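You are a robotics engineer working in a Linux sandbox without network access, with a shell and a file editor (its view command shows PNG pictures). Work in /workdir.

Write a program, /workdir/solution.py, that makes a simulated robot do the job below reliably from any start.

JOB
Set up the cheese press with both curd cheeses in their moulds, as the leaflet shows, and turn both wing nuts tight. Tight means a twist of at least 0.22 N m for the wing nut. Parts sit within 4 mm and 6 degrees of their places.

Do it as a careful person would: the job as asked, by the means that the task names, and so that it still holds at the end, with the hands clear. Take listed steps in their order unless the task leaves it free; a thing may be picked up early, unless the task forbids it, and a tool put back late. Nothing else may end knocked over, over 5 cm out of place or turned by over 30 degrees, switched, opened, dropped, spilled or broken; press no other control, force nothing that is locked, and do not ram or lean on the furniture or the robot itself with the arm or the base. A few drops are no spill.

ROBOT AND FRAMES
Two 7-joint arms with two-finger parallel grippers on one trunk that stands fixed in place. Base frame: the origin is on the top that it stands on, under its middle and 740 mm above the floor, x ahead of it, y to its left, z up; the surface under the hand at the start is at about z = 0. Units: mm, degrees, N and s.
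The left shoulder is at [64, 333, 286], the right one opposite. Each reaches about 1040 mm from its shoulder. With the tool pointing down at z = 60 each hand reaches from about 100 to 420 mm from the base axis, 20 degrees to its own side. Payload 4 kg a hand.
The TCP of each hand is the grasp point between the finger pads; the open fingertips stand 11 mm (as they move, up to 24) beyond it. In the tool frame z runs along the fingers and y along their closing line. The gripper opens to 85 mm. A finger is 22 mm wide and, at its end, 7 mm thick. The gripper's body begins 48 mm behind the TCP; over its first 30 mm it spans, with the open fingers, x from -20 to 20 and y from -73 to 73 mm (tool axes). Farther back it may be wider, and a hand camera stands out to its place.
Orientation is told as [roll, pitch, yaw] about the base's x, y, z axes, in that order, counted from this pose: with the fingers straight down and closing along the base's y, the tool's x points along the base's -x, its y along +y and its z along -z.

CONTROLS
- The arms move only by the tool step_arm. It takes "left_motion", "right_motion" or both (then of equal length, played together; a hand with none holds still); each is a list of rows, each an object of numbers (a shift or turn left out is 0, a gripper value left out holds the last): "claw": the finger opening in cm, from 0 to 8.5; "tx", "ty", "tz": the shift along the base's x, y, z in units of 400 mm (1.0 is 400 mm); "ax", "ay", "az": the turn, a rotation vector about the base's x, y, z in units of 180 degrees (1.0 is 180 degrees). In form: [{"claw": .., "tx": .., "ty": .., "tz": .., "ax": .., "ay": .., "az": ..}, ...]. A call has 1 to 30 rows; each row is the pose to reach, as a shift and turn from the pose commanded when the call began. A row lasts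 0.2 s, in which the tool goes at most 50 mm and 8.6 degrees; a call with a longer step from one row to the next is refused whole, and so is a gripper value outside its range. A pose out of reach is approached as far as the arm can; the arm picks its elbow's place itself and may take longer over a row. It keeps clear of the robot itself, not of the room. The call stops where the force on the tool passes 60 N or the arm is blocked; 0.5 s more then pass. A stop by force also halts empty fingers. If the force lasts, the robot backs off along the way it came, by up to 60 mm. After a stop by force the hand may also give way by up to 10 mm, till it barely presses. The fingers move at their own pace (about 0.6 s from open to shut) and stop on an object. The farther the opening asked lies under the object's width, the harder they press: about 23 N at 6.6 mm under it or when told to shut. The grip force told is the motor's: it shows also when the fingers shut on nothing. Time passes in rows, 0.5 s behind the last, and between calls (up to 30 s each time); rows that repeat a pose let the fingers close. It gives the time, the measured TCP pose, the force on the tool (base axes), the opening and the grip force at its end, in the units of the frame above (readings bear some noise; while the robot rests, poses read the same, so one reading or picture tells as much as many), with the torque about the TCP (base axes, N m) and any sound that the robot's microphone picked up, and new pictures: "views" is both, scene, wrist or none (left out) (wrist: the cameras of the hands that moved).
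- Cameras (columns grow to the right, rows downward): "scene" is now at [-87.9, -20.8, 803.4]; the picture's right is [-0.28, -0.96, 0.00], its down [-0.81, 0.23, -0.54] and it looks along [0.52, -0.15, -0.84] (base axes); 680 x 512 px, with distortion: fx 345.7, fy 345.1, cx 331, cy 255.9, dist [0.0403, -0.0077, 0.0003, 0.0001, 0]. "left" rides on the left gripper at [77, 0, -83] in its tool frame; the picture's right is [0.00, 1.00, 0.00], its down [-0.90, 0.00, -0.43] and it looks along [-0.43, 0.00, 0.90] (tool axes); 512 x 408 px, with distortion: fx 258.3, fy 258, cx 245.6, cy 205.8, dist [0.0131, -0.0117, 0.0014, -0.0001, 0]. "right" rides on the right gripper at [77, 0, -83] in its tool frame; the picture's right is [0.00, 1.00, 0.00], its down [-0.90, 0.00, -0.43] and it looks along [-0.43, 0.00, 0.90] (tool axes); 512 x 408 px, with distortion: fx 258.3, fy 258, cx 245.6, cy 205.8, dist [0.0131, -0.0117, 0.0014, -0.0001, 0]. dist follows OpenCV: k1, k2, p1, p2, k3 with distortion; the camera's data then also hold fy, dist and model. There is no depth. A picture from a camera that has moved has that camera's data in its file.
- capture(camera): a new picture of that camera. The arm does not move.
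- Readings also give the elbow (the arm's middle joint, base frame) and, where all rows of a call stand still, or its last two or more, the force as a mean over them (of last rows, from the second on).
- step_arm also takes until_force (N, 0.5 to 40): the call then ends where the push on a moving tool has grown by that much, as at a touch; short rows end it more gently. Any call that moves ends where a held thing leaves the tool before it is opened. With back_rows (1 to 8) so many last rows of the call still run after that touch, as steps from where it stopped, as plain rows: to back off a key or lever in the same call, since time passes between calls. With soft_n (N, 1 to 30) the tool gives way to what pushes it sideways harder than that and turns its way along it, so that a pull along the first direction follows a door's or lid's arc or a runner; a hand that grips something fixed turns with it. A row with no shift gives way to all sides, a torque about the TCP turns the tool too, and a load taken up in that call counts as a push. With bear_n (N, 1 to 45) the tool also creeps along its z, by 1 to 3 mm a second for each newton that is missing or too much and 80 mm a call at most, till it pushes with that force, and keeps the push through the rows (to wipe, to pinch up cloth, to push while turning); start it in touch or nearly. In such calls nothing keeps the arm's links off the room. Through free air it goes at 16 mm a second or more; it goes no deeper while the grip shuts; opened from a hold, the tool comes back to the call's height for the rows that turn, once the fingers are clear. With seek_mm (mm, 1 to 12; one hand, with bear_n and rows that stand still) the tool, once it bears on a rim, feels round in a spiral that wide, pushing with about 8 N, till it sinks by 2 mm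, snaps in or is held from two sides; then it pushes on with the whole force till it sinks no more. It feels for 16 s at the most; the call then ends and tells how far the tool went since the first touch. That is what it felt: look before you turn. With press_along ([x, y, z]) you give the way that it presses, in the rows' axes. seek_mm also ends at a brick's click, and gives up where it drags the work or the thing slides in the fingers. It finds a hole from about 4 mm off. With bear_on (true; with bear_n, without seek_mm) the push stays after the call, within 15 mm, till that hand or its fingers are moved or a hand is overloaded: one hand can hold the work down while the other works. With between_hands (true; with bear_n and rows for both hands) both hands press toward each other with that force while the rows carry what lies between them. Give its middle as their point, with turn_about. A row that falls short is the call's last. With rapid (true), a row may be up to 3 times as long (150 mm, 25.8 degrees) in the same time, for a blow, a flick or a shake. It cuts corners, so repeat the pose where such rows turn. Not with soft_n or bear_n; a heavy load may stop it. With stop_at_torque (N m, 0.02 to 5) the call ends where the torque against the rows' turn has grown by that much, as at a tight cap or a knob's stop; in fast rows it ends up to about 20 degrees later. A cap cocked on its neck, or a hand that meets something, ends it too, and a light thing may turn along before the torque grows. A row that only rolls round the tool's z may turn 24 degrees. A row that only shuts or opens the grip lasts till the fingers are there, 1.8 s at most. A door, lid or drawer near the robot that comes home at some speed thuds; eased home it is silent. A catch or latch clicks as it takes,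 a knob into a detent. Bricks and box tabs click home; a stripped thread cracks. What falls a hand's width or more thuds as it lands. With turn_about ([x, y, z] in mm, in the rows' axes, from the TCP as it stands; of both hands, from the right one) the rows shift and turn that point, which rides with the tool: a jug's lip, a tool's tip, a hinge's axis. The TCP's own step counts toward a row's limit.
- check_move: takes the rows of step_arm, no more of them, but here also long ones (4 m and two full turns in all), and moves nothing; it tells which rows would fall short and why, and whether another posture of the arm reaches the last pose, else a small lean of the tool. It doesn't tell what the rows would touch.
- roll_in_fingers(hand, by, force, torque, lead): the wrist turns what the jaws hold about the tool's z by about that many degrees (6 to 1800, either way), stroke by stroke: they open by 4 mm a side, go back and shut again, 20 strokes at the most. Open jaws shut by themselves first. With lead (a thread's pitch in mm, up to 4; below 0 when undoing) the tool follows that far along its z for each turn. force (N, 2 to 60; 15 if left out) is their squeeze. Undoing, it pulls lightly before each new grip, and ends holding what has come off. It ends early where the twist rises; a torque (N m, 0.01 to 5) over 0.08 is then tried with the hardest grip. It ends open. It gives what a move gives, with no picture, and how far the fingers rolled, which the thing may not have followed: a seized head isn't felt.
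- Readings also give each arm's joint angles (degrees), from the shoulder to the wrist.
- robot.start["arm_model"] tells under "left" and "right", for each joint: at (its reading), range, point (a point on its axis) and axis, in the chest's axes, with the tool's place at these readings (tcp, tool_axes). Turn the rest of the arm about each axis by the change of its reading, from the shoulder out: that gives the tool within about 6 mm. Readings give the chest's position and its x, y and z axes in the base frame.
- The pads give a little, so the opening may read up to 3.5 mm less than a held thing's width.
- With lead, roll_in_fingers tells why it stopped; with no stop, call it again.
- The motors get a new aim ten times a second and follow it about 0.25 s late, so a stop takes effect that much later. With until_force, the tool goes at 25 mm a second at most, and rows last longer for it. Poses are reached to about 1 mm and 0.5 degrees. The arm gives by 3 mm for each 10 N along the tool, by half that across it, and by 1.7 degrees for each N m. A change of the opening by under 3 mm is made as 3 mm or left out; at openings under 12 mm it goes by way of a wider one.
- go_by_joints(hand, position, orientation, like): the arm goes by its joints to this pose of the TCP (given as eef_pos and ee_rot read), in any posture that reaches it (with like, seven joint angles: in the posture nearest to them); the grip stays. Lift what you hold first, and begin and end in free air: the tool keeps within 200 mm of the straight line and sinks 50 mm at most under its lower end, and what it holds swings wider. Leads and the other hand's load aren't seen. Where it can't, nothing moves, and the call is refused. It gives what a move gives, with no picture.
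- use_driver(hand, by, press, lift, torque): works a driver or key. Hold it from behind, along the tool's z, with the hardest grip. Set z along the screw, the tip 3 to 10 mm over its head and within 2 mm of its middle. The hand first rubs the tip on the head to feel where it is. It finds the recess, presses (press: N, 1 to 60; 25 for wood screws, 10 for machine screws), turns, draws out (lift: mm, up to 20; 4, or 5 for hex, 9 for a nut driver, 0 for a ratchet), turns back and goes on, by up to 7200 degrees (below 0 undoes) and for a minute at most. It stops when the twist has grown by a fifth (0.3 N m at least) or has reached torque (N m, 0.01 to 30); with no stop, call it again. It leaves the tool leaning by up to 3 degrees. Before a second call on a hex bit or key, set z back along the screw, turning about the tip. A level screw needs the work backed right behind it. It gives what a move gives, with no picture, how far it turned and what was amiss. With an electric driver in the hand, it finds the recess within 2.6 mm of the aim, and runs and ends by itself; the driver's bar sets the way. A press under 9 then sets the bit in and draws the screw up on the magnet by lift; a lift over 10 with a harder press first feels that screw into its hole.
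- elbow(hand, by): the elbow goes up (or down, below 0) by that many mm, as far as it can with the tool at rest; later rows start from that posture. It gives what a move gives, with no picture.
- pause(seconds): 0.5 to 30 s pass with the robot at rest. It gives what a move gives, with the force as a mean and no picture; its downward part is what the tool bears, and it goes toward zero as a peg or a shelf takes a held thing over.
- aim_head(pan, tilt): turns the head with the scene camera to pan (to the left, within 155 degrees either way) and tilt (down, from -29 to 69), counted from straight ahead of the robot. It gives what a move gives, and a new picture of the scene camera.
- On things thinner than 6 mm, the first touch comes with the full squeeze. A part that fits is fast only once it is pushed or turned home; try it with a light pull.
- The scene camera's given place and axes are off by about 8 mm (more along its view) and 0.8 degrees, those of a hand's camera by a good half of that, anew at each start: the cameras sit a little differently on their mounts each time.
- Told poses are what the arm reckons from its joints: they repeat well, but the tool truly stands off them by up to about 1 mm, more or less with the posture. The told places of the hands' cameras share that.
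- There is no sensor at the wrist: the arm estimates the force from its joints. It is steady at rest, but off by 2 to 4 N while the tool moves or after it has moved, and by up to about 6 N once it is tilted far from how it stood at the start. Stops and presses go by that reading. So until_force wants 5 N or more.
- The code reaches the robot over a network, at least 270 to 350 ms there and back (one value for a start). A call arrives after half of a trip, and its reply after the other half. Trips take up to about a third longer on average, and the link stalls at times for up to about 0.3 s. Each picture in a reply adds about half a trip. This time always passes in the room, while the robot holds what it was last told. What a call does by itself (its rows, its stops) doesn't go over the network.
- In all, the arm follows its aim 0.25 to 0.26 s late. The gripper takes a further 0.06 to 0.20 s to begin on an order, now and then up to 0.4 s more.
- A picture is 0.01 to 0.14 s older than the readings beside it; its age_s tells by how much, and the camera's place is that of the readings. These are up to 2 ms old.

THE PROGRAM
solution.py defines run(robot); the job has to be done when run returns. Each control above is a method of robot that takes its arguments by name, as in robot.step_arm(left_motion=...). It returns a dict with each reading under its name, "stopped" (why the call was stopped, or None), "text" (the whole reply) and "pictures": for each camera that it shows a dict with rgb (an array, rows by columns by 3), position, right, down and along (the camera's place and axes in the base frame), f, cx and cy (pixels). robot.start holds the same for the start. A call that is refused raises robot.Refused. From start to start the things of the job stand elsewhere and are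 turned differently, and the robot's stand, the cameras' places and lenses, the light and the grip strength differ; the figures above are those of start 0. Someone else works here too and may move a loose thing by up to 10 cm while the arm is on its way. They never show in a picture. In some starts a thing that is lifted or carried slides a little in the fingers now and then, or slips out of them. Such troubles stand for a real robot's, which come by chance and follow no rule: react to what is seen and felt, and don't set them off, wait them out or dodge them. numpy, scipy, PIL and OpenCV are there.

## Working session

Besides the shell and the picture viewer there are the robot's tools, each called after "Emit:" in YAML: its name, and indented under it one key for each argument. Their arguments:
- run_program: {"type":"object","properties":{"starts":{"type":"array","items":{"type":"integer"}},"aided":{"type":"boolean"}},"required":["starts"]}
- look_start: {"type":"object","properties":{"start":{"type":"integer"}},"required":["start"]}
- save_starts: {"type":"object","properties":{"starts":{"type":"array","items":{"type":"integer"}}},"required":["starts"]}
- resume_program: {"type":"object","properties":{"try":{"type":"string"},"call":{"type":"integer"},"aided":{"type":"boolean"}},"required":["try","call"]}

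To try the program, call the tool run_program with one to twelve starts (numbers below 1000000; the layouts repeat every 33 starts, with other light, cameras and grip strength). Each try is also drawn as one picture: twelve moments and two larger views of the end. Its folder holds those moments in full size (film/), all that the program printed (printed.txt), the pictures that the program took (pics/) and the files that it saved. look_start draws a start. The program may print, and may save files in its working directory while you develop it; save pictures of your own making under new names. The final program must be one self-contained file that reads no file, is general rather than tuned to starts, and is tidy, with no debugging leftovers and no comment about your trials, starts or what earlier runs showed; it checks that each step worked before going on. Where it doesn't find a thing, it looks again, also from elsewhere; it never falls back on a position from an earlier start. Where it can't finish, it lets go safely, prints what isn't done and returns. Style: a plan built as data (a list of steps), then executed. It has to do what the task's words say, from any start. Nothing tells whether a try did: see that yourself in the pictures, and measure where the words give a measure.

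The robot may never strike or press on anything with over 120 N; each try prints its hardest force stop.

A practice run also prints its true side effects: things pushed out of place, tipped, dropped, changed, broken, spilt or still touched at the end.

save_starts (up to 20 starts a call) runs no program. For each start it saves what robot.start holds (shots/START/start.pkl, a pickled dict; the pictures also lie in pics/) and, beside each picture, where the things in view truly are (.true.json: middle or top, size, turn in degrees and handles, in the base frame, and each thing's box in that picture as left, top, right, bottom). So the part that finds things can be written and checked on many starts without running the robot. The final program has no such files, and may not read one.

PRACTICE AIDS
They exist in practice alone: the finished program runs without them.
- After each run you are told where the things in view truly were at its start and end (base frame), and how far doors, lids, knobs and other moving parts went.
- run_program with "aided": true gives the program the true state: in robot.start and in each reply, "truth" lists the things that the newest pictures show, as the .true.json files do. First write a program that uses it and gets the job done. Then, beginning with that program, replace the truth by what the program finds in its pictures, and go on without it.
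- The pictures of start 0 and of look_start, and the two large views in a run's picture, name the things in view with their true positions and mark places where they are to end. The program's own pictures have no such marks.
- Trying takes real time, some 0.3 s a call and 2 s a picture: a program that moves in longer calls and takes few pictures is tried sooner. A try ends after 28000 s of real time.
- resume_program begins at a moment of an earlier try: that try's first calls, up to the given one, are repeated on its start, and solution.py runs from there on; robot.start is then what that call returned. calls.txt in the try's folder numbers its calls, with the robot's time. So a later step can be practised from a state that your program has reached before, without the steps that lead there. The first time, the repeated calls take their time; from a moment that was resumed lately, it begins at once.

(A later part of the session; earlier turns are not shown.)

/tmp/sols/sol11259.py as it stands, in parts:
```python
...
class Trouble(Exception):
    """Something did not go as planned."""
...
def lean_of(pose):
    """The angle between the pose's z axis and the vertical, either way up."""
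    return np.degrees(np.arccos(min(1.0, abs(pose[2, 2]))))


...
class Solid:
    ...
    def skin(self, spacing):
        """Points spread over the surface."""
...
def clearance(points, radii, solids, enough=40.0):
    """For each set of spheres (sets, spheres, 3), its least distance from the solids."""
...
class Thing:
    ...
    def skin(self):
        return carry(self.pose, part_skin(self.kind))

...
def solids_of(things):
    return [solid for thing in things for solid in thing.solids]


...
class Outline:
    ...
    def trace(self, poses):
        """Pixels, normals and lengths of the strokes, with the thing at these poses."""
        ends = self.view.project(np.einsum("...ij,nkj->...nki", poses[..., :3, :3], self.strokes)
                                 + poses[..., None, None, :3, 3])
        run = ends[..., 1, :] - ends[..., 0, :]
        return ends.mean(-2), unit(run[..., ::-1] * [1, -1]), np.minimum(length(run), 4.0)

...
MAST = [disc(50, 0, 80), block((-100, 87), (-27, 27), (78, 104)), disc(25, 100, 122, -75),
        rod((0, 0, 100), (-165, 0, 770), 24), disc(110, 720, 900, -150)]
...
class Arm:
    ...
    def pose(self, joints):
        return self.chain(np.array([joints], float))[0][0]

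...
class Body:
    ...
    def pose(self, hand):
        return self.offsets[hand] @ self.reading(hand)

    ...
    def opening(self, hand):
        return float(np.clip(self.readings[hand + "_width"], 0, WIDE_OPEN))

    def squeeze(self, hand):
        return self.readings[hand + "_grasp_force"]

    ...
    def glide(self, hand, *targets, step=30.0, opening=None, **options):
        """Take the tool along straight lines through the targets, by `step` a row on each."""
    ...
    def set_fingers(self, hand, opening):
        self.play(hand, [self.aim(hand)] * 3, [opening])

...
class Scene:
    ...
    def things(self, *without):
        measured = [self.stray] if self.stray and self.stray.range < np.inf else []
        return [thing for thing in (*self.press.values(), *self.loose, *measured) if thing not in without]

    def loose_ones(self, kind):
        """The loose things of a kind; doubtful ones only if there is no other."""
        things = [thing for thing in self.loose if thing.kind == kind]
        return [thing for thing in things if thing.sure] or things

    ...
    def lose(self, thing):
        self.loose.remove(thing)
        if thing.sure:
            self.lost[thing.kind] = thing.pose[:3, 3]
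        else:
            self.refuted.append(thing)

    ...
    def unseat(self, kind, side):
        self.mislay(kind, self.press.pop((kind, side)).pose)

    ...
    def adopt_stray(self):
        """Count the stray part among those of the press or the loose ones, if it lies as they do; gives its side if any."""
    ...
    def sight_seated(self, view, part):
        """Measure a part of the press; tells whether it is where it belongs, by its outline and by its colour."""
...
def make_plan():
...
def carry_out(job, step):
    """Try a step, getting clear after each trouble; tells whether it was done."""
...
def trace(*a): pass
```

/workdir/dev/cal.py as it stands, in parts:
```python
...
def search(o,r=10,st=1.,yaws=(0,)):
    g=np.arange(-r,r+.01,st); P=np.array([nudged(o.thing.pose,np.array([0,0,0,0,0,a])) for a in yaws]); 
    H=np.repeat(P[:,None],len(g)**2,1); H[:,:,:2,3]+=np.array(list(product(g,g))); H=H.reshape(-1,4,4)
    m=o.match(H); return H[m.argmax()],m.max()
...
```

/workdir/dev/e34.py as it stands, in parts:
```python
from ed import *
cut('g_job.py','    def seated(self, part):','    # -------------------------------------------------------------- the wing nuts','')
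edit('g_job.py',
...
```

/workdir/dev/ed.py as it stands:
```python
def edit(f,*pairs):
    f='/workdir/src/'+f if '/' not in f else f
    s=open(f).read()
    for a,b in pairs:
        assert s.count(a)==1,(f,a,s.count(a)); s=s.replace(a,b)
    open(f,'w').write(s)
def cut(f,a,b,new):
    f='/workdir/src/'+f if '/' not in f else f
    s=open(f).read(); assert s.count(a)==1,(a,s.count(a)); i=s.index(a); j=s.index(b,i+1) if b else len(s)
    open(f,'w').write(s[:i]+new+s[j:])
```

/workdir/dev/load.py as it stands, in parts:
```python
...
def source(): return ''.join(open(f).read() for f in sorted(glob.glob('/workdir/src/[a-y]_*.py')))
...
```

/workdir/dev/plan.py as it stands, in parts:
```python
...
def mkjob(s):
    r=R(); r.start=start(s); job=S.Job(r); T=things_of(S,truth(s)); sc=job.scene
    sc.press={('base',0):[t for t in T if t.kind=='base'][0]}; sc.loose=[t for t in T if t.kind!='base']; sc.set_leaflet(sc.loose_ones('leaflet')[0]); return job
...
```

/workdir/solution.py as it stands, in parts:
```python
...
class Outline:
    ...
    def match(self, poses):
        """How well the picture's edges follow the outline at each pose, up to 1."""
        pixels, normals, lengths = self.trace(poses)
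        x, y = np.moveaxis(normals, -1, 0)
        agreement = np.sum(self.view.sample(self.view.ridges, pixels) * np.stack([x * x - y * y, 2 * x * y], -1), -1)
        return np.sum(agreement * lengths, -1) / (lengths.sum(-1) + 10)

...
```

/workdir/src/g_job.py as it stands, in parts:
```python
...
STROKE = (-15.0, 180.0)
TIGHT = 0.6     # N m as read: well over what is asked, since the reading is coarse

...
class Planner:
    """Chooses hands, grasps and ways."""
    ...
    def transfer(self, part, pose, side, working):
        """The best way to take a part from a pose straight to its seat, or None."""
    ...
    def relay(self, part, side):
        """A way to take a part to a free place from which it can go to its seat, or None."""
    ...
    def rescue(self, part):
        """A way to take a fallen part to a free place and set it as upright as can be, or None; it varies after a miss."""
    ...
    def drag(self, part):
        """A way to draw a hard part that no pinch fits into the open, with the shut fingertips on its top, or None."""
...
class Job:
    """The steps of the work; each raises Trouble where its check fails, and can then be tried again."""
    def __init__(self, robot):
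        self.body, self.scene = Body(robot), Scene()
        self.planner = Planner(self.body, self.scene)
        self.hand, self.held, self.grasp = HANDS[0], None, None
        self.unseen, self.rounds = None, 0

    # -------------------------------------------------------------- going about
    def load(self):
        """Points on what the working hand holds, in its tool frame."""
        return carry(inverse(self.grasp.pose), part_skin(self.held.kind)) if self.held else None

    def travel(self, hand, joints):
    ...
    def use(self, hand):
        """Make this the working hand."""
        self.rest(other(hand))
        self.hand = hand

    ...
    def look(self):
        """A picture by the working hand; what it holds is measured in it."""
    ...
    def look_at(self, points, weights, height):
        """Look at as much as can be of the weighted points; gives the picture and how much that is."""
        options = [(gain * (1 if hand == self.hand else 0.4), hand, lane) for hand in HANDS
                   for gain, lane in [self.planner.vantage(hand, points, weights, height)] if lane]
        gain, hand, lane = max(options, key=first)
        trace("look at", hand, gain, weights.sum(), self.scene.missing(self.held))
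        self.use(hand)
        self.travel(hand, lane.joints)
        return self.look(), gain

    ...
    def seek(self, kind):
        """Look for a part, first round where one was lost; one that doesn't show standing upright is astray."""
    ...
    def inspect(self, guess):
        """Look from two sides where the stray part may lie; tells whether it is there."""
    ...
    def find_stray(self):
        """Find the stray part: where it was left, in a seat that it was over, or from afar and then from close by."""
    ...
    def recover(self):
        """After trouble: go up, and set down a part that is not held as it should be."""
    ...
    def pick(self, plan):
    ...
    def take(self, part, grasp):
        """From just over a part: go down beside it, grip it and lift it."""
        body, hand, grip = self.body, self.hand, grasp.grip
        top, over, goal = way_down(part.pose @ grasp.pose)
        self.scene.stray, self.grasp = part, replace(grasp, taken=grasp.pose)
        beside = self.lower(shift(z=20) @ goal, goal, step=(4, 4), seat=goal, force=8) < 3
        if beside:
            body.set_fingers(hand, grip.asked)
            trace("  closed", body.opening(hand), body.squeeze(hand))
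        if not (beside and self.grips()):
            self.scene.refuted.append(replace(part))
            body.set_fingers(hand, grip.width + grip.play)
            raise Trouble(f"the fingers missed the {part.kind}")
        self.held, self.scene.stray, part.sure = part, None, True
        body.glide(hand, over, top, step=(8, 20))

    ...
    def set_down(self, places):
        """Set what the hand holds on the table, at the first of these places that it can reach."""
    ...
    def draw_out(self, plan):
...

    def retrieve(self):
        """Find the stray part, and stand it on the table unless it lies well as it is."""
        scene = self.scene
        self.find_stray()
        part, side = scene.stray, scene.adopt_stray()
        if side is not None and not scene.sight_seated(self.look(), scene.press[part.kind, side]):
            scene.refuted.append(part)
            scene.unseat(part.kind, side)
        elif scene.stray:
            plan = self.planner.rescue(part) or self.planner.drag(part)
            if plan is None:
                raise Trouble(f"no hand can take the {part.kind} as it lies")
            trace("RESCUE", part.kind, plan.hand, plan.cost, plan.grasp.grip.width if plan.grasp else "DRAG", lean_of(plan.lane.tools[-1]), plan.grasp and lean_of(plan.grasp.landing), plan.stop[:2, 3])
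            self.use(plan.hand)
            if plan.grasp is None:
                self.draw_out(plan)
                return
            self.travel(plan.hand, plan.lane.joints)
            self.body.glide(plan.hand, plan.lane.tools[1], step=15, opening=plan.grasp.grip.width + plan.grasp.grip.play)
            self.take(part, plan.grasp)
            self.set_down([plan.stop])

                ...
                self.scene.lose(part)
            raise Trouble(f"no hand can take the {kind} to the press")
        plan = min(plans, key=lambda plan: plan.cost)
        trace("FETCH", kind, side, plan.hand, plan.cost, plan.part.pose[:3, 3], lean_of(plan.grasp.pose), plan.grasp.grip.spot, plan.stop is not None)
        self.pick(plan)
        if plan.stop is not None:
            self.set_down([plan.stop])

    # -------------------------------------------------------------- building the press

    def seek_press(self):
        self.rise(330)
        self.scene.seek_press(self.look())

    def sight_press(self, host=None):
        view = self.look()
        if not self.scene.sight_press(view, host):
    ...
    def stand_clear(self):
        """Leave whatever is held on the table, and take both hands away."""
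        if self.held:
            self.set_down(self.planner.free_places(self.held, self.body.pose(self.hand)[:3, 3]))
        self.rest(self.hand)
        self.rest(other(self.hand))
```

```bash
cd /workdir; grep -h -B12 -A3 "would meet the other" runs/02[34]_*/trace.txt | grep -v candidate | cut -c1-200
```

```text
146 STEP look for the parts call 25
146 look at right 29.66 219.45 ['board' 'spring']
154   swing right 3.49 5.21 [ 27. -33.  -6.   6.   1.  24.  35.] miss [-4.  0. -5. -0.  1. -0. -1.] 0.65
157   swing right 2.40 0.00 [ 32.  22.   2.   7.   1. -26.  20.] miss [-2.  1. -3. -1.  2.  1. -1.] 0.92
157 REFUSED go_by_joints it found no way there; nothing moved
159   swing right 1.90 0.00 [-0.  6. -2. -6.  1.  1.  7.] miss [-2.  0. -4. -0.  2.  0. -1.] 0.67
159 REFUSED go_by_joints it found no way there; nothing moved
159 REFUSED go_by_joints it found no way there; nothing moved
159 TROUBLE look for the parts the right arm may not go that way: it found no way there; nothing moved
161 TEXT 29 right hand out of reach, approached as far as the arm can: row 2 (row 2: the arm would meet the other arm; short by 13.0 mm and 0.0 degrees)
164 look at right 29.30 219.45 ['board' 'spring']
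166   swing right 2.22 0.68 [ -8. -18.  -2.  10.  -1.   8.  19.] miss [-1.  0. -2. -0.  0.  0. -0.] 0.46
170   swing right 3.20 0.00 [-48.  19.   5. -21.  -2.   2.  28.] miss [ 1.  0.  1. -0. -1.  0.  1.] 0.85
```

```bash
cd /workdir/runs; for r in 020_* 023_* 024_*; do awk -v r=$r '/STEP/{c=($0~/cheese|mould|tray/)} c&&/closed/{printf "%s/%s ",$3,$4} END{print r}' $r/trace.txt; done; grep -l -i "dent\|spoil" */printed.txt | head
```

```text
2.90/17.60 60.10/20.90 59.80/20.90 50.40/6.10 50.00/4.20 020_start100
2.90/39.10 59.70/17.50 59.70/16.60 49.90/5.90 49.90/5.30 020_start101
2.80/22.70 59.50/17.70 60.10/15.90 50.50/5.00 50.80/5.50 020_start102
2.90/15.80 59.50/19.10 59.10/18.70 50.40/4.00 50.80/3.60 020_start103
2.90/16.30 58.90/20.10 59.50/19.90 50.60/3.10 49.90/3.60 020_start104
2.70/34.70 59.90/19.10 59.90/18.60 50.50/7.50 50.50/7.40 020_start105
2.90/16.20 58.90/5.60 59.50/20.20 50.90/4.30 50.90/4.30 020_start106
2.90/19.40 59.50/17.80 59.50/18.20 50.90/3.60 49.90/4.00 020_start107
2.90/16.80 60.00/19.80 59.20/5.60 50.50/4.20 49.90/3.00 020_start108
2.90/31.40 60.00/16.90 60.00/17.20 50.40/6.20 50.90/6.70 50.40/5.70 020_start109
2.80/35.40 59.60/19.10 60.00/19.70 50.80/7.10 50.40/7.20 023_start110
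2.90/37.70 59.80/20.50 60.10/20.30 50.80/7.50 50.00/5.90 50.40/8.00 023_start111
2.70/32.50 59.30/17.60 60.00/17.30 50.50/6.00 50.90/5.60 023_start112
2.90/32.80 60.10/17.60 58.80/18.10 49.90/5.70 49.90/5.80 023_start113
2.80/24.60 59.60/18.60 60.10/18.70 50.80/5.90 50.40/4.80 023_start114
023_start115
2.90/26.90 60.00/17.80 59.70/17.70 50.70/6.10 50.70/6.40 023_start116
2.90/22.50 59.20/18.10 59.50/17.90 50.90/6.10 50.40/4.40 023_start117
2.90/20.60 59.20/19.50 60.00/18.90 50.50/4.90 50.50/4.90 023_start118
2.70/19.90 58.80/18.60 60.00/18.20 50.40/4.00 50.10/3.50 023_start119
2.80/39.40 60.00/16.90 58.80/17.00 50.80/7.50 50.40/7.90 023_start120
2.90/27.30 59.80/17.80 60.10/18.20 50.40/5.70 50.80/5.10 024_start121
2.70/32.60 59.70/18.00 59.70/17.80 50.10/7.50 50.10/5.00 024_start122
2.90/22.90 59.20/16.10 59.70/18.60 50.50/5.10 49.90/4.00 024_start123
2.70/29.30 59.90/19.00 59.90/19.30 50.00/5.10 50.00/4.80 024_start124
2.70/29.70 58.80/20.20 59.80/19.60 50.30/7.00 50.00/6.50 024_start125
2.90/32.80 60.00/18.30 59.50/17.60 50.90/6.80 50.90/7.70 024_start126
2.80/35.30 59.10/19.00 58.90/19.20 50.40/6.40 49.90/6.20 024_start127
2.80/33.50 59.60/18.40 59.60/17.60 50.80/5.20 50.80/8.20 024_start128
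2.90/29.20 58.80/19.40 59.30/19.40 59.50/19.00 49.90/5.40 50.40/6.30 024_start129
2.90/35.90 59.60/19.40 58.90/19.10 50.00/5.60 50.00/5.50 024_start130
2.80/19.40 59.60/18.60 58.80/19.10 50.70/4.80 50.70/5.00 024_start131
2.80/24.00 59.60/18.20 60.00/18.50 50.80/5.60 50.80/6.20 024_start148
```

```bash
cd /workdir/dev; cp -r ../src ../src_024; python3 - <<'E'
from ed import *
edit('g_job.py',
("""        self.unseen, self.rounds = None, 0
""","""        self.unseen, self.rounds, self.strength = None, 0, GENTLE_STRENGTH
"""),
("""TIGHT = 0.6 ""","""GENTLE_STRENGTH = 25.0  # N: a gripper that is stronger than this is asked for less on a cheese
TIGHT = 0.6 """),
("""            body.set_fingers(hand, grip.asked)
            trace("  closed", body.opening(hand), body.squeeze(hand))
""","""            share = GENTLE_STRENGTH / self.strength if part.kind == "cheese" else 1.0
            body.set_fingers(hand, grip.width - share * (grip.width - grip.asked))
            self.strength = max(self.strength, body.squeeze(hand))
            trace("  closed", body.opening(hand), body.squeeze(hand))
"""))
cut('g_job.py','    def retrieve(self):','    # -------------------------------------------------------------- building the press','''    def bring_out(self):
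        """Stand the stray part on a free place of the table, or at least draw it into the open."""
        part = self.scene.stray
        plan = self.planner.rescue(part) or self.planner.drag(part)
        if plan is None:
            raise Trouble(f"no hand can take the {part.kind} as it lies")
        trace("RESCUE", part.kind, plan.hand, plan.cost, plan.grasp.grip.width if plan.grasp else "DRAG", lean_of(plan.lane.tools[-1]), plan.grasp and lean_of(plan.grasp.landing), plan.stop[:2, 3])
        self.use(plan.hand)
        if plan.grasp is None:
            self.draw_out(plan)
            return
        self.travel(plan.hand, plan.lane.joints)
        self.body.glide(plan.hand, plan.lane.tools[1], step=15, opening=plan.grasp.grip.width + plan.grasp.grip.play)
        self.take(part, plan.grasp)
        self.set_down([plan.stop])

    def retrieve(self):
        """Find the stray part, and bring it out unless it lies well as it is."""
        scene = self.scene
        self.find_stray()
        part, side = scene.stray, scene.adopt_stray()
        if side is not None and not scene.sight_seated(self.look(), scene.press[part.kind, side]):
            scene.refuted.append(part)
            scene.unseat(part.kind, side)
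        elif scene.stray:
            self.bring_out()

    def fetch(self, kind, side):
        """Take up a part so that it can go to its seat, by way of a stop if no one grasp does for both."""
        scene, planner = self.scene, self.planner
        if not scene.stray:
            self.seek(kind)
        if scene.stray:
            self.retrieve()
            return
        parts = scene.loose_ones(kind)
        plans = [plan for part in parts for plan in [planner.transfer(part, part.pose, side, self.hand)] if plan]
        plans = plans or [plan for part in parts for plan in [planner.relay(part, side)] if plan]
        if plans:
            plan = min(plans, key=lambda plan: plan.cost)
            trace("FETCH", kind, side, plan.hand, plan.cost, plan.part.pose[:3, 3], lean_of(plan.grasp.pose), plan.grasp.grip.spot, plan.stop is not None)
            self.pick(plan)
            if plan.stop is not None:
                self.set_down([plan.stop])
            return
        scene.lose(parts[0])
        if not (parts[0].sure and self.inspect(parts[0])):
            raise Trouble(f"no hand can take the {kind} to the press")
        self.bring_out()

''')
E
cat > x2.py <<'E'

_tr,_rl,_rs=Planner.transfer,Planner.relay,Planner.rescue
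def run(robot):
    job=Job(robot)
    for step in make_plan()[:5]: carry_out(job,step)
    others=lambda t:S_all(t)
    for kind in ('wing nut','spring','follower'):
        part=min(job.scene.loose_ones(kind),key=lambda t:clearance(t.skin[None],0,[s for s in solids_of(job.scene.things(t))+MAST if s.skin(99)[:,2].max()>4],200)[0])
        job.scene.loose.remove(part); job.scene.loose.insert(0,part)
        trace('AWKWARD',kind,part.pose[:3,3])
        Planner.transfer=Planner.relay=Planner.rescue=lambda *a:None
        try: job.fetch(kind,-1)
        except Trouble as t: trace('TROUBLE',t); job.recover()
        Planner.transfer,Planner.relay,Planner.rescue=_tr,_rl,_rs
        if job.scene.stray:
            try: job.retrieve()
            except Trouble as t: trace('TROUBLE',t); job.recover()
        trace('AFTER',[(t.kind,t.pose[:3,3]) for t in job.scene.loose if t.kind==kind],job.scene.stray)
    job.stand_clear()
E
python3 load.py x2; python3 - <<'E'
from plan import *
for s in range(33):
    job=mkjob(s); out=[]
    for kind in ('wing nut','spring','follower'):
        out.append(min([S.clearance(t.skin[None],0,[x for x in S.solids_of(job.scene.things(t))+S.MAST if x.skin(99)[:,2].max()>4],200)[0] for t in job.scene.loose_ones(kind)]))
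    print(s,np.round(out),end='; ')
E
```

```text
0 [62. 32. 62.]; 1 [48. 43. 34.]; 2 [38. 81. 61.]; 3 [35. 24. 36.]; 4 [44. 80. 44.]; 5 [29. 41. 64.]; 6 [55. 35. 25.]; 7 [49. 45. 43.]; 8 [39. 37. 48.]; 9 [35. 48. 87.]; 10 [62. 42. 60.]; 11 [29. 39. 31.]; 12 [31. 79. 27.]; 13 [41. 62. 64.]; 14 [37. 55. 34.]; 15 [33. 35. 45.]; 16 [40. 31. 39.]; 17 [ 33. 112.  40.]; 18 [86. 30. 64.]; 19 [28. 40. 41.]; 20 [38. 29. 51.]; 21 [37. 33. 61.]; 22 [38. 34. 42.]; 23 [41. 67. 94.]; 24 [35. 35. 53.]; 25 [22. 41. 77.]; 26 [30. 99. 19.]; 27 [43. 47. 67.]; 28 [21. 31. 38.]; 29 [57. 28. 31.]; 30 [99. 26. 52.]; 31 [55. 44. 83.]; 32 [48. 38. 48.]; 
```

Emit:
run_program:
  starts: [28,26]
  aided: true

```text
start 28: the program crashed; ended at 328 s after 64 calls; force stops 0; side effects: none; picture: runs/025_start28/film.png
truly, at the start (base frame, mm): cheese press base middle [493.0, -5.0, 80.0], turned 73.0 degrees; whey tray middle [282.0, 84.0, 9.0], turned -123.0 degrees; wooden press bar middle [265.0, -412.0, 8.0], turned 74.0 degrees; red top bar middle [643.0, -369.0, 6.0], turned -60.0 degrees; cheese mould middle [516.0, 230.0, 24.0], turned 73.0 degrees; curd cheese middle [287.0, -213.0, 17.0], turned 127.0 degrees; wooden follower middle [239.0, 244.0, 14.0], turned 23.0 degrees; press spring middle [449.0, -472.0, 12.0], turned 39.0 degrees; cheese mould middle [503.0, 352.0, 24.0], turned -93.0 degrees; curd cheese middle [444.0, -406.0, 17.0], turned -105.0 degrees; wooden follower middle [609.0, 428.0, 14.0], turned 98.0 degrees; press spring middle [256.0, -104.0, 12.0], turned 50.0 degrees; wing nut middle [562.0, 360.0, 9.0], turned 87.0 degrees; wing nut middle [462.0, 475.0, 9.0], turned 98.0 degrees; curd board middle [400.0, -265.0, 5.0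], turned -90.0 degrees; cheese press leaflet middle [740.0, -8.0, 133.0], turned -92.0 degrees
truly, at the end (base frame, mm): cheese press base middle [493.0, -5.0, 80.0], turned 73.0 degrees; whey tray middle [282.0, 84.0, 9.0], turned -123.0 degrees; wooden press bar middle [265.0, -412.0, 8.0], turned 74.0 degrees; red top bar middle [643.0, -369.0, 6.0], turned -60.0 degrees; cheese mould middle [516.0, 230.0, 24.0], turned 73.0 degrees; curd cheese middle [287.0, -213.0, 17.0], turned 127.0 degrees; wooden follower middle [239.0, 244.0, 14.0], turned 23.0 degrees; press spring middle [449.0, -472.0, 12.0], turned 39.0 degrees; cheese mould middle [503.0, 352.0, 24.0], turned -93.0 degrees; curd cheese middle [444.0, -406.0, 17.0], turned -105.0 degrees; wooden follower middle [609.0, 428.0, 14.0], turned 98.0 degrees; press spring middle [256.0, -104.0, 12.0], turned 50.0 degrees; wing nut middle [575.0, 333.0, 9.0], turned 98.0 degrees; wing nut middle [462.0, 475.0, 9.0], turned 98.0 degrees; cheese press leaflet middle [740.0, -8.0, 133.0], turned -92.0 degrees
Traceback (most recent call last):
  File "solution.py", line 2511, in run
    trace('AFTER',[(t.kind,t.pose[:3,3]) for t in job.scene.loose if t.kind==kind],job.scene.stray)
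    ~~~~~^^^^^^^^^^^^^^^^^^^^^^^^^^^^^^^^^^^^^^^^^^^^^^^^^^^^^^^^^^^^^^^^^^^^^^^^^^^^^^^^^^^^^^^^^^
  File "solution.py", line 2460, in trace
    print(f"{JOB.body.readings['time']:.0f}" if JOB else '',*[f'{x:.2f}' if isinstance(x,(float,np.floating)) else np.array(x) if isinstance(x,list) else x for x in a],flush=True,file=TRACE)
                                                                                                                   ~~~~~~~~^^^
ValueError: setting an array element with a sequence. The requested array has an inhomogeneous shape after 2 dimensions. The detected shape was (2, 2) + inhomogeneous part.

start 26: the program crashed; ended at 248 s after 54 calls; force stops 0; side effects: none; picture: runs/025_start26/film.png
truly, at the start (base frame, mm): cheese press base middle [378.0, 117.0, 80.0], turned -135.0 degrees; whey tray middle [724.0, 339.0, 9.0], turned -128.0 degrees; wooden press bar middle [197.0, -162.0, 8.0], turned 41.0 degrees; red top bar middle [251.0, -221.0, 6.0], turned -146.0 degrees; cheese mould middle [429.0, 414.0, 24.0], turned 57.0 degrees; curd cheese middle [435.0, -41.0, 17.0], turned -101.0 degrees; wooden follower middle [388.0, 312.0, 14.0], turned -79.0 degrees; press spring middle [-32.0, -191.0, 12.0], turned -73.0 degrees; cheese mould middle [802.0, 152.0, 24.0], turned -35.0 degrees; curd cheese middle [123.0, -118.0, 27.0], turned -115.0 degrees; wooden follower middle [529.0, 220.0, 14.0], turned -135.0 degrees; press spring middle [223.0, 247.0, 12.0], turned -59.0 degrees; wing nut middle [612.0, 474.0, 9.0], turned -95.0 degrees; wing nut middle [518.0, 85.0, 9.0], turned -37.0 degrees; cheese press leaflet middle [592.0, -101.0, 133.0], turned -134.0 degrees; curd board middle [119.0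, -58.0, 5.0], turned -119.0 degrees
truly, at the end (base frame, mm): cheese press base middle [378.0, 117.0, 80.0], turned -135.0 degrees; whey tray middle [724.0, 339.0, 9.0], turned -128.0 degrees; wooden press bar middle [197.0, -162.0, 8.0], turned 41.0 degrees; red top bar middle [251.0, -221.0, 6.0], turned -146.0 degrees; cheese mould middle [429.0, 414.0, 24.0], turned 57.0 degrees; curd cheese middle [435.0, -41.0, 17.0], turned -101.0 degrees; wooden follower middle [388.0, 312.0, 14.0], turned -79.0 degrees; press spring middle [-32.0, -191.0, 12.0], turned -73.0 degrees; cheese mould middle [802.0, 152.0, 24.0], turned -35.0 degrees; curd cheese middle [123.0, -118.0, 27.0], turned -115.0 degrees; wooden follower middle [529.0, 220.0, 14.0], turned -135.0 degrees; press spring middle [223.0, 247.0, 12.0], turned -59.0 degrees; wing nut middle [612.0, 474.0, 9.0], turned -95.0 degrees; wing nut middle [531.0, 85.0, 9.0], turned -28.0 degrees; cheese press leaflet middle [592.0, -101.0, 133.0], turned -134.0 degrees
Traceback (most recent call last):
  File "solution.py", line 2511, in run
    trace('AFTER',[(t.kind,t.pose[:3,3]) for t in job.scene.loose if t.kind==kind],job.scene.stray)
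    ~~~~~^^^^^^^^^^^^^^^^^^^^^^^^^^^^^^^^^^^^^^^^^^^^^^^^^^^^^^^^^^^^^^^^^^^^^^^^^^^^^^^^^^^^^^^^^^
  File "solution.py", line 2460, in trace
    print(f"{JOB.body.readings['time']:.0f}" if JOB else '',*[f'{x:.2f}' if isinstance(x,(float,np.floating)) else np.array(x) if isinstance(x,list) else x for x in a],flush=True,file=TRACE)
                                                                                                                   ~~~~~~~~^^^
ValueError: setting an array element with a sequence. The requested array has an inhomogeneous shape after 2 dimensions. The detected shape was (2, 2) + inhomogeneous part.
```

```bash
cd /workdir/runs; for r in 025_*; do echo == $r; sed -n '/AWKWARD/,$p' $r/trace.txt | grep -v 'candidate\|swing\|picture' | cut -c1-200; done
```

```text
== 025_start26
192 AWKWARD wing nut [518.13  84.62  -0.  ]
208   stray wing nut 0.79 [518.03  85.02   8.5 ] 0.00
208 RESCUE wing nut left -2.05 DRAG 0.00 None [538.31  90.45]
229   lower stopped in row 15 (left hand): the force on the tool changed -6.94 [ 1.6 -0.6  0.9]
247   stray wing nut 0.76 [530.62  84.91   8.5 ] 0.00
== 025_start28
240 AWKWARD wing nut [560.6  359.57   0.01]
262   stray wing nut 0.79 [561.34 360.31   8.5 ] 0.00
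262 RESCUE wing nut left -2.35 DRAG 0.00 None [571.84 342.13]
309   lower stopped in row 13 (left hand): the force on the tool changed -6.59 [0.  2.3 2.2]
327   stray wing nut 0.80 [575.14 332.98   8.5 ] 0.00
```

```bash
cd /workdir/dev; cat drops4.py; python3 - <<'E'
from ed import *
edit('g_job.py',("""        gain, hand, lane = max(options, key=first)
        trace("look at\"""","""        if not options:
            raise Trouble("no hand has room to look at the table")
        gain, hand, lane = max(options, key=first)
        trace("look at\""""))
E
cat > unused.py <<'E'
import ast,re,sys,collections
src=open(sys.argv[1]).read(); tree=ast.parse(src)
uses=collections.Counter([n.id for n in ast.walk(tree) if isinstance(n,ast.Name) and isinstance(n.ctx,ast.Load)]+[n.attr for n in ast.walk(tree) if isinstance(n,ast.Attribute) and isinstance(n.ctx,ast.Load)])
for n in ast.walk(tree):
    names=[n.name] if isinstance(n,(ast.FunctionDef,ast.ClassDef)) else [n.id] if isinstance(n,ast.Name) and isinstance(n.ctx,ast.Store) else [n.attr] if isinstance(n,ast.Attribute) and isinstance(n.ctx,ast.Store) else [a.asname or a.name for a in n.names] if isinstance(n,(ast.Import,ast.ImportFrom)) else []
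    for x in names:
        if not uses[x] and x!='_' and not x.startswith('__'): print('unused',x,n.lineno)
for f in ast.walk(tree):
    if isinstance(f,ast.FunctionDef):
        loads={n.id for n in ast.walk(f) if isinstance(n,ast.Name) and isinstance(n.ctx,ast.Load)}
        for x in {n.id for n in ast.walk(f) if isinstance(n,ast.Name) and isinstance(n.ctx,ast.Store)}|{a.arg for a in f.args.args}:
            if x not in loads and x not in('_','self'): print('local unused',f.name,x,f.lineno)
L=src.splitlines(); print(len(L),'lines; over 120:',sum(len(l)>120 for l in L),'max',max(map(len,L)))
E
cat > final.py <<'E'
import load,re,ast
lines=[l for l in load.source().splitlines(True) if not re.match(r'\s*trace\(.*\)\s*$',l)]
text=''.join(lines); ast.parse(text); assert not re.search(r'(?<![.\w])(?<!def )trace\(',text)
import sys; open(sys.argv[1] if len(sys.argv)>1 else '/workdir/solution.py','w').write(text)
E
python3 final.py /tmp/final.py; python3 unused.py /tmp/final.py; python3 -m pyflakes /tmp/final.py 2>&1 | head
```

```text
STAGE={}
def fling(job,kind,side,rng,lo=0.0):
    """carry toward the press and open the fingers on the way"""
    body,hand=job.body,job.hand
    lanes=job.planner.seat_lanes(hand,kind,side,job.grasp)
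    route=job.planner.space(hand,rested=False).route(body.joints(hand),lanes[0].joints,body.opening(hand),job.load())
    J=np.vstack([between(a,b,0.5) for a,b in zip([body.joints(hand),*route],route)]); P=body.arms[hand].chain(J)[0]
    cut=int(min(rng.uniform(lo,1.1),0.999)*len(P)); rows=[body.aim(hand)]; at=None
    for i,p in enumerate(P):
        d=difference(rows[-1],p)
        if length(d[:3])>30 or length(d[3:])>6.5 or i==len(P)-1:
            rows.append(p)
            if at is None and i>=cut: at=len(rows)-2
    rows=rows[1:at+5]; rows+=[rows[-1]]*2
    while len(rows)>28:
        n=min(len(rows)-26,28); body.play(hand,rows[:n]); rows=rows[n:]; at-=n
    w=job.grasp.grip
    body.play(hand,rows,[w.asked if i<max(at,0) else w.width+8 for i in range(len(rows))])
    trace('DROP',kind,rows[min(max(at,0)+2,len(rows)-1)][:3,3],lean_of(rows[max(at,0)]))
    return rows[min(max(at,0)+2,len(rows)-1)][:3,3]

_travel,_put,_adopt=Job.travel,Job.put,Scene.adopt_stray
D=dict(now=None,done=set())
ODDS={'mould':1,'wing nut':3,'spring':1}
def put(self,kind,side):
    D.setdefault('rng',np.random.default_rng(int(abs(self.body.robot.start['left_eef_pos'][0])*10)))
    if (kind,side) not in D['done']:
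        D['done'].add((kind,side)); D['now']=(kind,side) if D['rng'].random()<ODDS[kind] else None
    _put(self,kind,side)
def travel(self,hand,joints):
    import sys
    if D['now'] and self.held and sys._getframe(1).f_code.co_name=='put':
        kind,side=D['now']; D['now']=None; fling(self,kind,side,D['rng']); raise Trouble('flung')
    _travel(self,hand,joints)
def adopt(self):
    part=self.stray; T=[t for t in JOB.body.readings.get('truth') or [] if NAMES[t['name']]==part.kind]
    if T:
        t=min(T,key=lambda t:length(centre_of(part)-t['centre'])); trace('  truly',np.array(t['centre']),t['tilt'],'error',centre_of(part)-t['centre'])
    side=_adopt(self); trace('  adopted' if not self.stray else '  odd',side); return side
Scene.adopt_stray=adopt


def drill(job,kind,side):
    rng=D.setdefault('rng',np.random.default_rng(int(abs(job.body.robot.start['left_eef_pos'][0])*10)))
    if (kind,side) in job.scene.press: return
    if not D['now']:
        for _ in range(6):
            if not job.held: job.fetch(kind,side)
        D['now']=True; D['drag']=kind=='wing nut' and rng.random()<0.3; fling(job,kind,side,rng,0.3); job.recover()
    for _ in range(6):
        if job.scene.stray: job.retrieve()
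    D['now']=None
_rescue=Planner.rescue
def rescue(self,part):
    if D.get('drag'):
        D['drag']=False; p=self.drag(part)
        if p: return p
    return _rescue(self,part)
Planner.rescue=rescue
_plan=make_plan
def make_plan():
    out=[]
    for st in _plan():
        if st.action==Job.put: out+=[Step('drill '+st.arguments[0],drill,st.arguments)]*ODDS.get(st.arguments[0],0)
        out.append(st)
    return out
2436 lines; over 120: 36 max 150
python3.13: No module named pyflakes
```

```bash
cd /workdir/src; for f in *.py; do awk -v f=$f 'length>120 && !/^ *trace\(/ {print f":"NR":"$0}' $f; done
```

```text
b_parts.py:218:                   for one, two in ((self, another), (another, self))) or length(centre_of(self) - centre_of(another)) < 12
c_vision.py:86:            cv2.polylines(marks, np.round(self.project(carry(thing.pose, outline.strokes))).astype(np.int32), False, 1, 3)
c_vision.py:219:        spread = (3, 3, 1.5, 4, 4, 0.01) if 5 < lean_of(pose) < 45 else (3, 3, 0.3, 0.01, 0.01, 3 if spun(pose) else 0.01)
c_vision.py:235:        poses += [shift(z=height_of("board"))] + [resting("cheese", turn(z=yaw) @ turn(x=17)) for yaw in range(0, 360, 30)]
c_x_fallen.py:12:        gaps = [clearance(centre_of(guess)[None, None], 0, thing.solids, 300)[0] - self.size - reach for thing in others]
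c_x_fallen.py:54:            changes *= (3, 3, 5 * free, *np.multiply(min(10, 300 / self.size), (free, free, 1)), 25 * (self.kind in BARS))
c_x_fallen.py:71:        for tilt, slope, twist in product(*((tumble.tilts, tumble.slopes) if free else (tumble.lying, [0])), tumble.turns):
c_x_fallen.py:82:                ranked = sorted((self.shaken(pose, free, scales) for _, pose in ranked[:count]), key=first, reverse=True)
e_motion.py:93:            changes = np.random.default_rng(count).uniform((-200, -200, 0, 0, 0, -40), (200, 200, 220, 0, 0, 40), (count, 6))
e_motion.py:107:            return all(self.gap(between(*nodes[list(leg)], spacing), opening, load).min() >= margin for spacing in (9, 1.2))
f_scene.py:100:            self.press = {("base", 0): Thing("base", base.pose) for base in find(view, ["base"], self.loose, self.area)[:1]}
f_scene.py:135:        return 0.1 * sum(old.kind == part.kind and length(centre_of(old) - centre_of(part)) < 20 for old in self.refuted)
f_scene.py:164:        """Count the stray part among those of the press or the loose ones, if it lies as they do; gives its side if any."""
f_scene.py:196:        pose = refine(view, [part], others, (2, 2, 1, 0.5, 0.5, 0.01 if kind in ROUND else 1), reaches=(5, 3, 2)) @ part.pose
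f_scene.py:201:        if (match < 0.6 * LOOKS[kind].match or apart(pose, part.pose) > 3.5 or kind == "mould" and mouth_shown(view, pose) < 0
f_scene.py:224:    """Measure how a part sits in the fingers, down which it may have slid; tells how well the picture shows it there."""
g_job.py:37:PAD_PLACES = list(product(range(-60, 61, 10), (0, -7, 7), (10, 7, 5, 3)))  # the hand's lean, a pad's shift aside and its depth
g_job.py:38:VERTICALS = np.array([(turn(y=pitch) @ turn(x=roll) @ DOWN)[2, :3] for pitch in range(-60, 61, 10) for roll in (0, 35, -35, 48, -48)])
g_job.py:50:                             np.abs(tilts - rest) / 10 + (12 + rest / 15 if rest else 0), np.inf) for rest in tumble.lying], 0)
g_job.py:74:                toll = (3 * np.exp(-gap / 4) + abs(lean) / 40 + abs(aside) / 10 + ((10 - depth) / 3.5) ** 2 + 3 * abs(across[2])
g_job.py:122:            postures = arm.signs * [(side * swing, *FOLDS[0], 0) for swing in (85, 100, 70, 120, 140, 50, 25, 0, -20, -40)]
g_job.py:124:            rests[hand] = next((rest for rest in postures if space.route(start, rest, WIDE_OPEN) is not None), postures[0])
g_job.py:182:        solids = solids_of(self.scene.things(part)) + MAST + [solid for arm in self.body.arms.values() for solid in arm.column]
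g_job.py:206:        """A way to take a fallen part to a free place and set it as upright as can be, or None; it varies after a miss."""
g_job.py:219:                        options.append(Transfer(grasp.toll + picks[0].cost + drops[0].cost, part, hand, grasp, picks[0], place))
g_job.py:231:        tools = np.array([crown @ turn(z=yaw) @ tip_down(0, 0, pitch) for yaw, pitch in product(ANY_TURN, range(0, 73, 18))])
g_job.py:235:            ways = [[shift(z=6) @ tool @ back, shift(z=6) @ tool, tool, move @ tool, move @ tool @ back] for tool in tools]
g_job.py:321:                gaps = np.minimum(space.hand_gap(np.array(poses), body.opening(hand), self.load()), space.arm_gap(track))
g_job.py:335:            if self.grasp.known and sight_held(view, self.held, self.grasp) < min(0.2, 0.45 * LOOKS[self.held.kind].match):
g_job.py:499:        if any(self.inspect(Thing(kind, seat, 0)) for seat in scene.free_seats(kind).values() if apart(seat, near) < 25):
g_job.py:531:            stopped = legs and body.glide(hand, *map(first, legs), step=[stride for _, stride in legs], until_force=force)
g_job.py:720:            heights = (seat.entry + 4, seat.entry - 5, seat.height + 4, seat.height - (1.5 if kind == "follower" else 3))
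g_job.py:749:        matches = np.array([Outline(view, Thing("wing nut", group[len(group) // 2]), others).match(group) for group in poses])
g_job.py:751:        pose = refine(view, [Thing("wing nut", pose)], others, (0.2, 0.5, 2, 0.01, 0.01, 3), flat(*pose[:2, 3], yaw_of(view.tool), pose[2, 3])) @ pose
g_job.py:787:            is_tight = self.turn_nut(home, roll, np.median(idle or [0]), pressed=len(idle) < 2 and height > NUT_HOME + 4)
h_plan.py:52:    print("Not done: " + "; ".join(step.text for step in plan) if plan else "The press is set up and both wing nuts are tight.")
```

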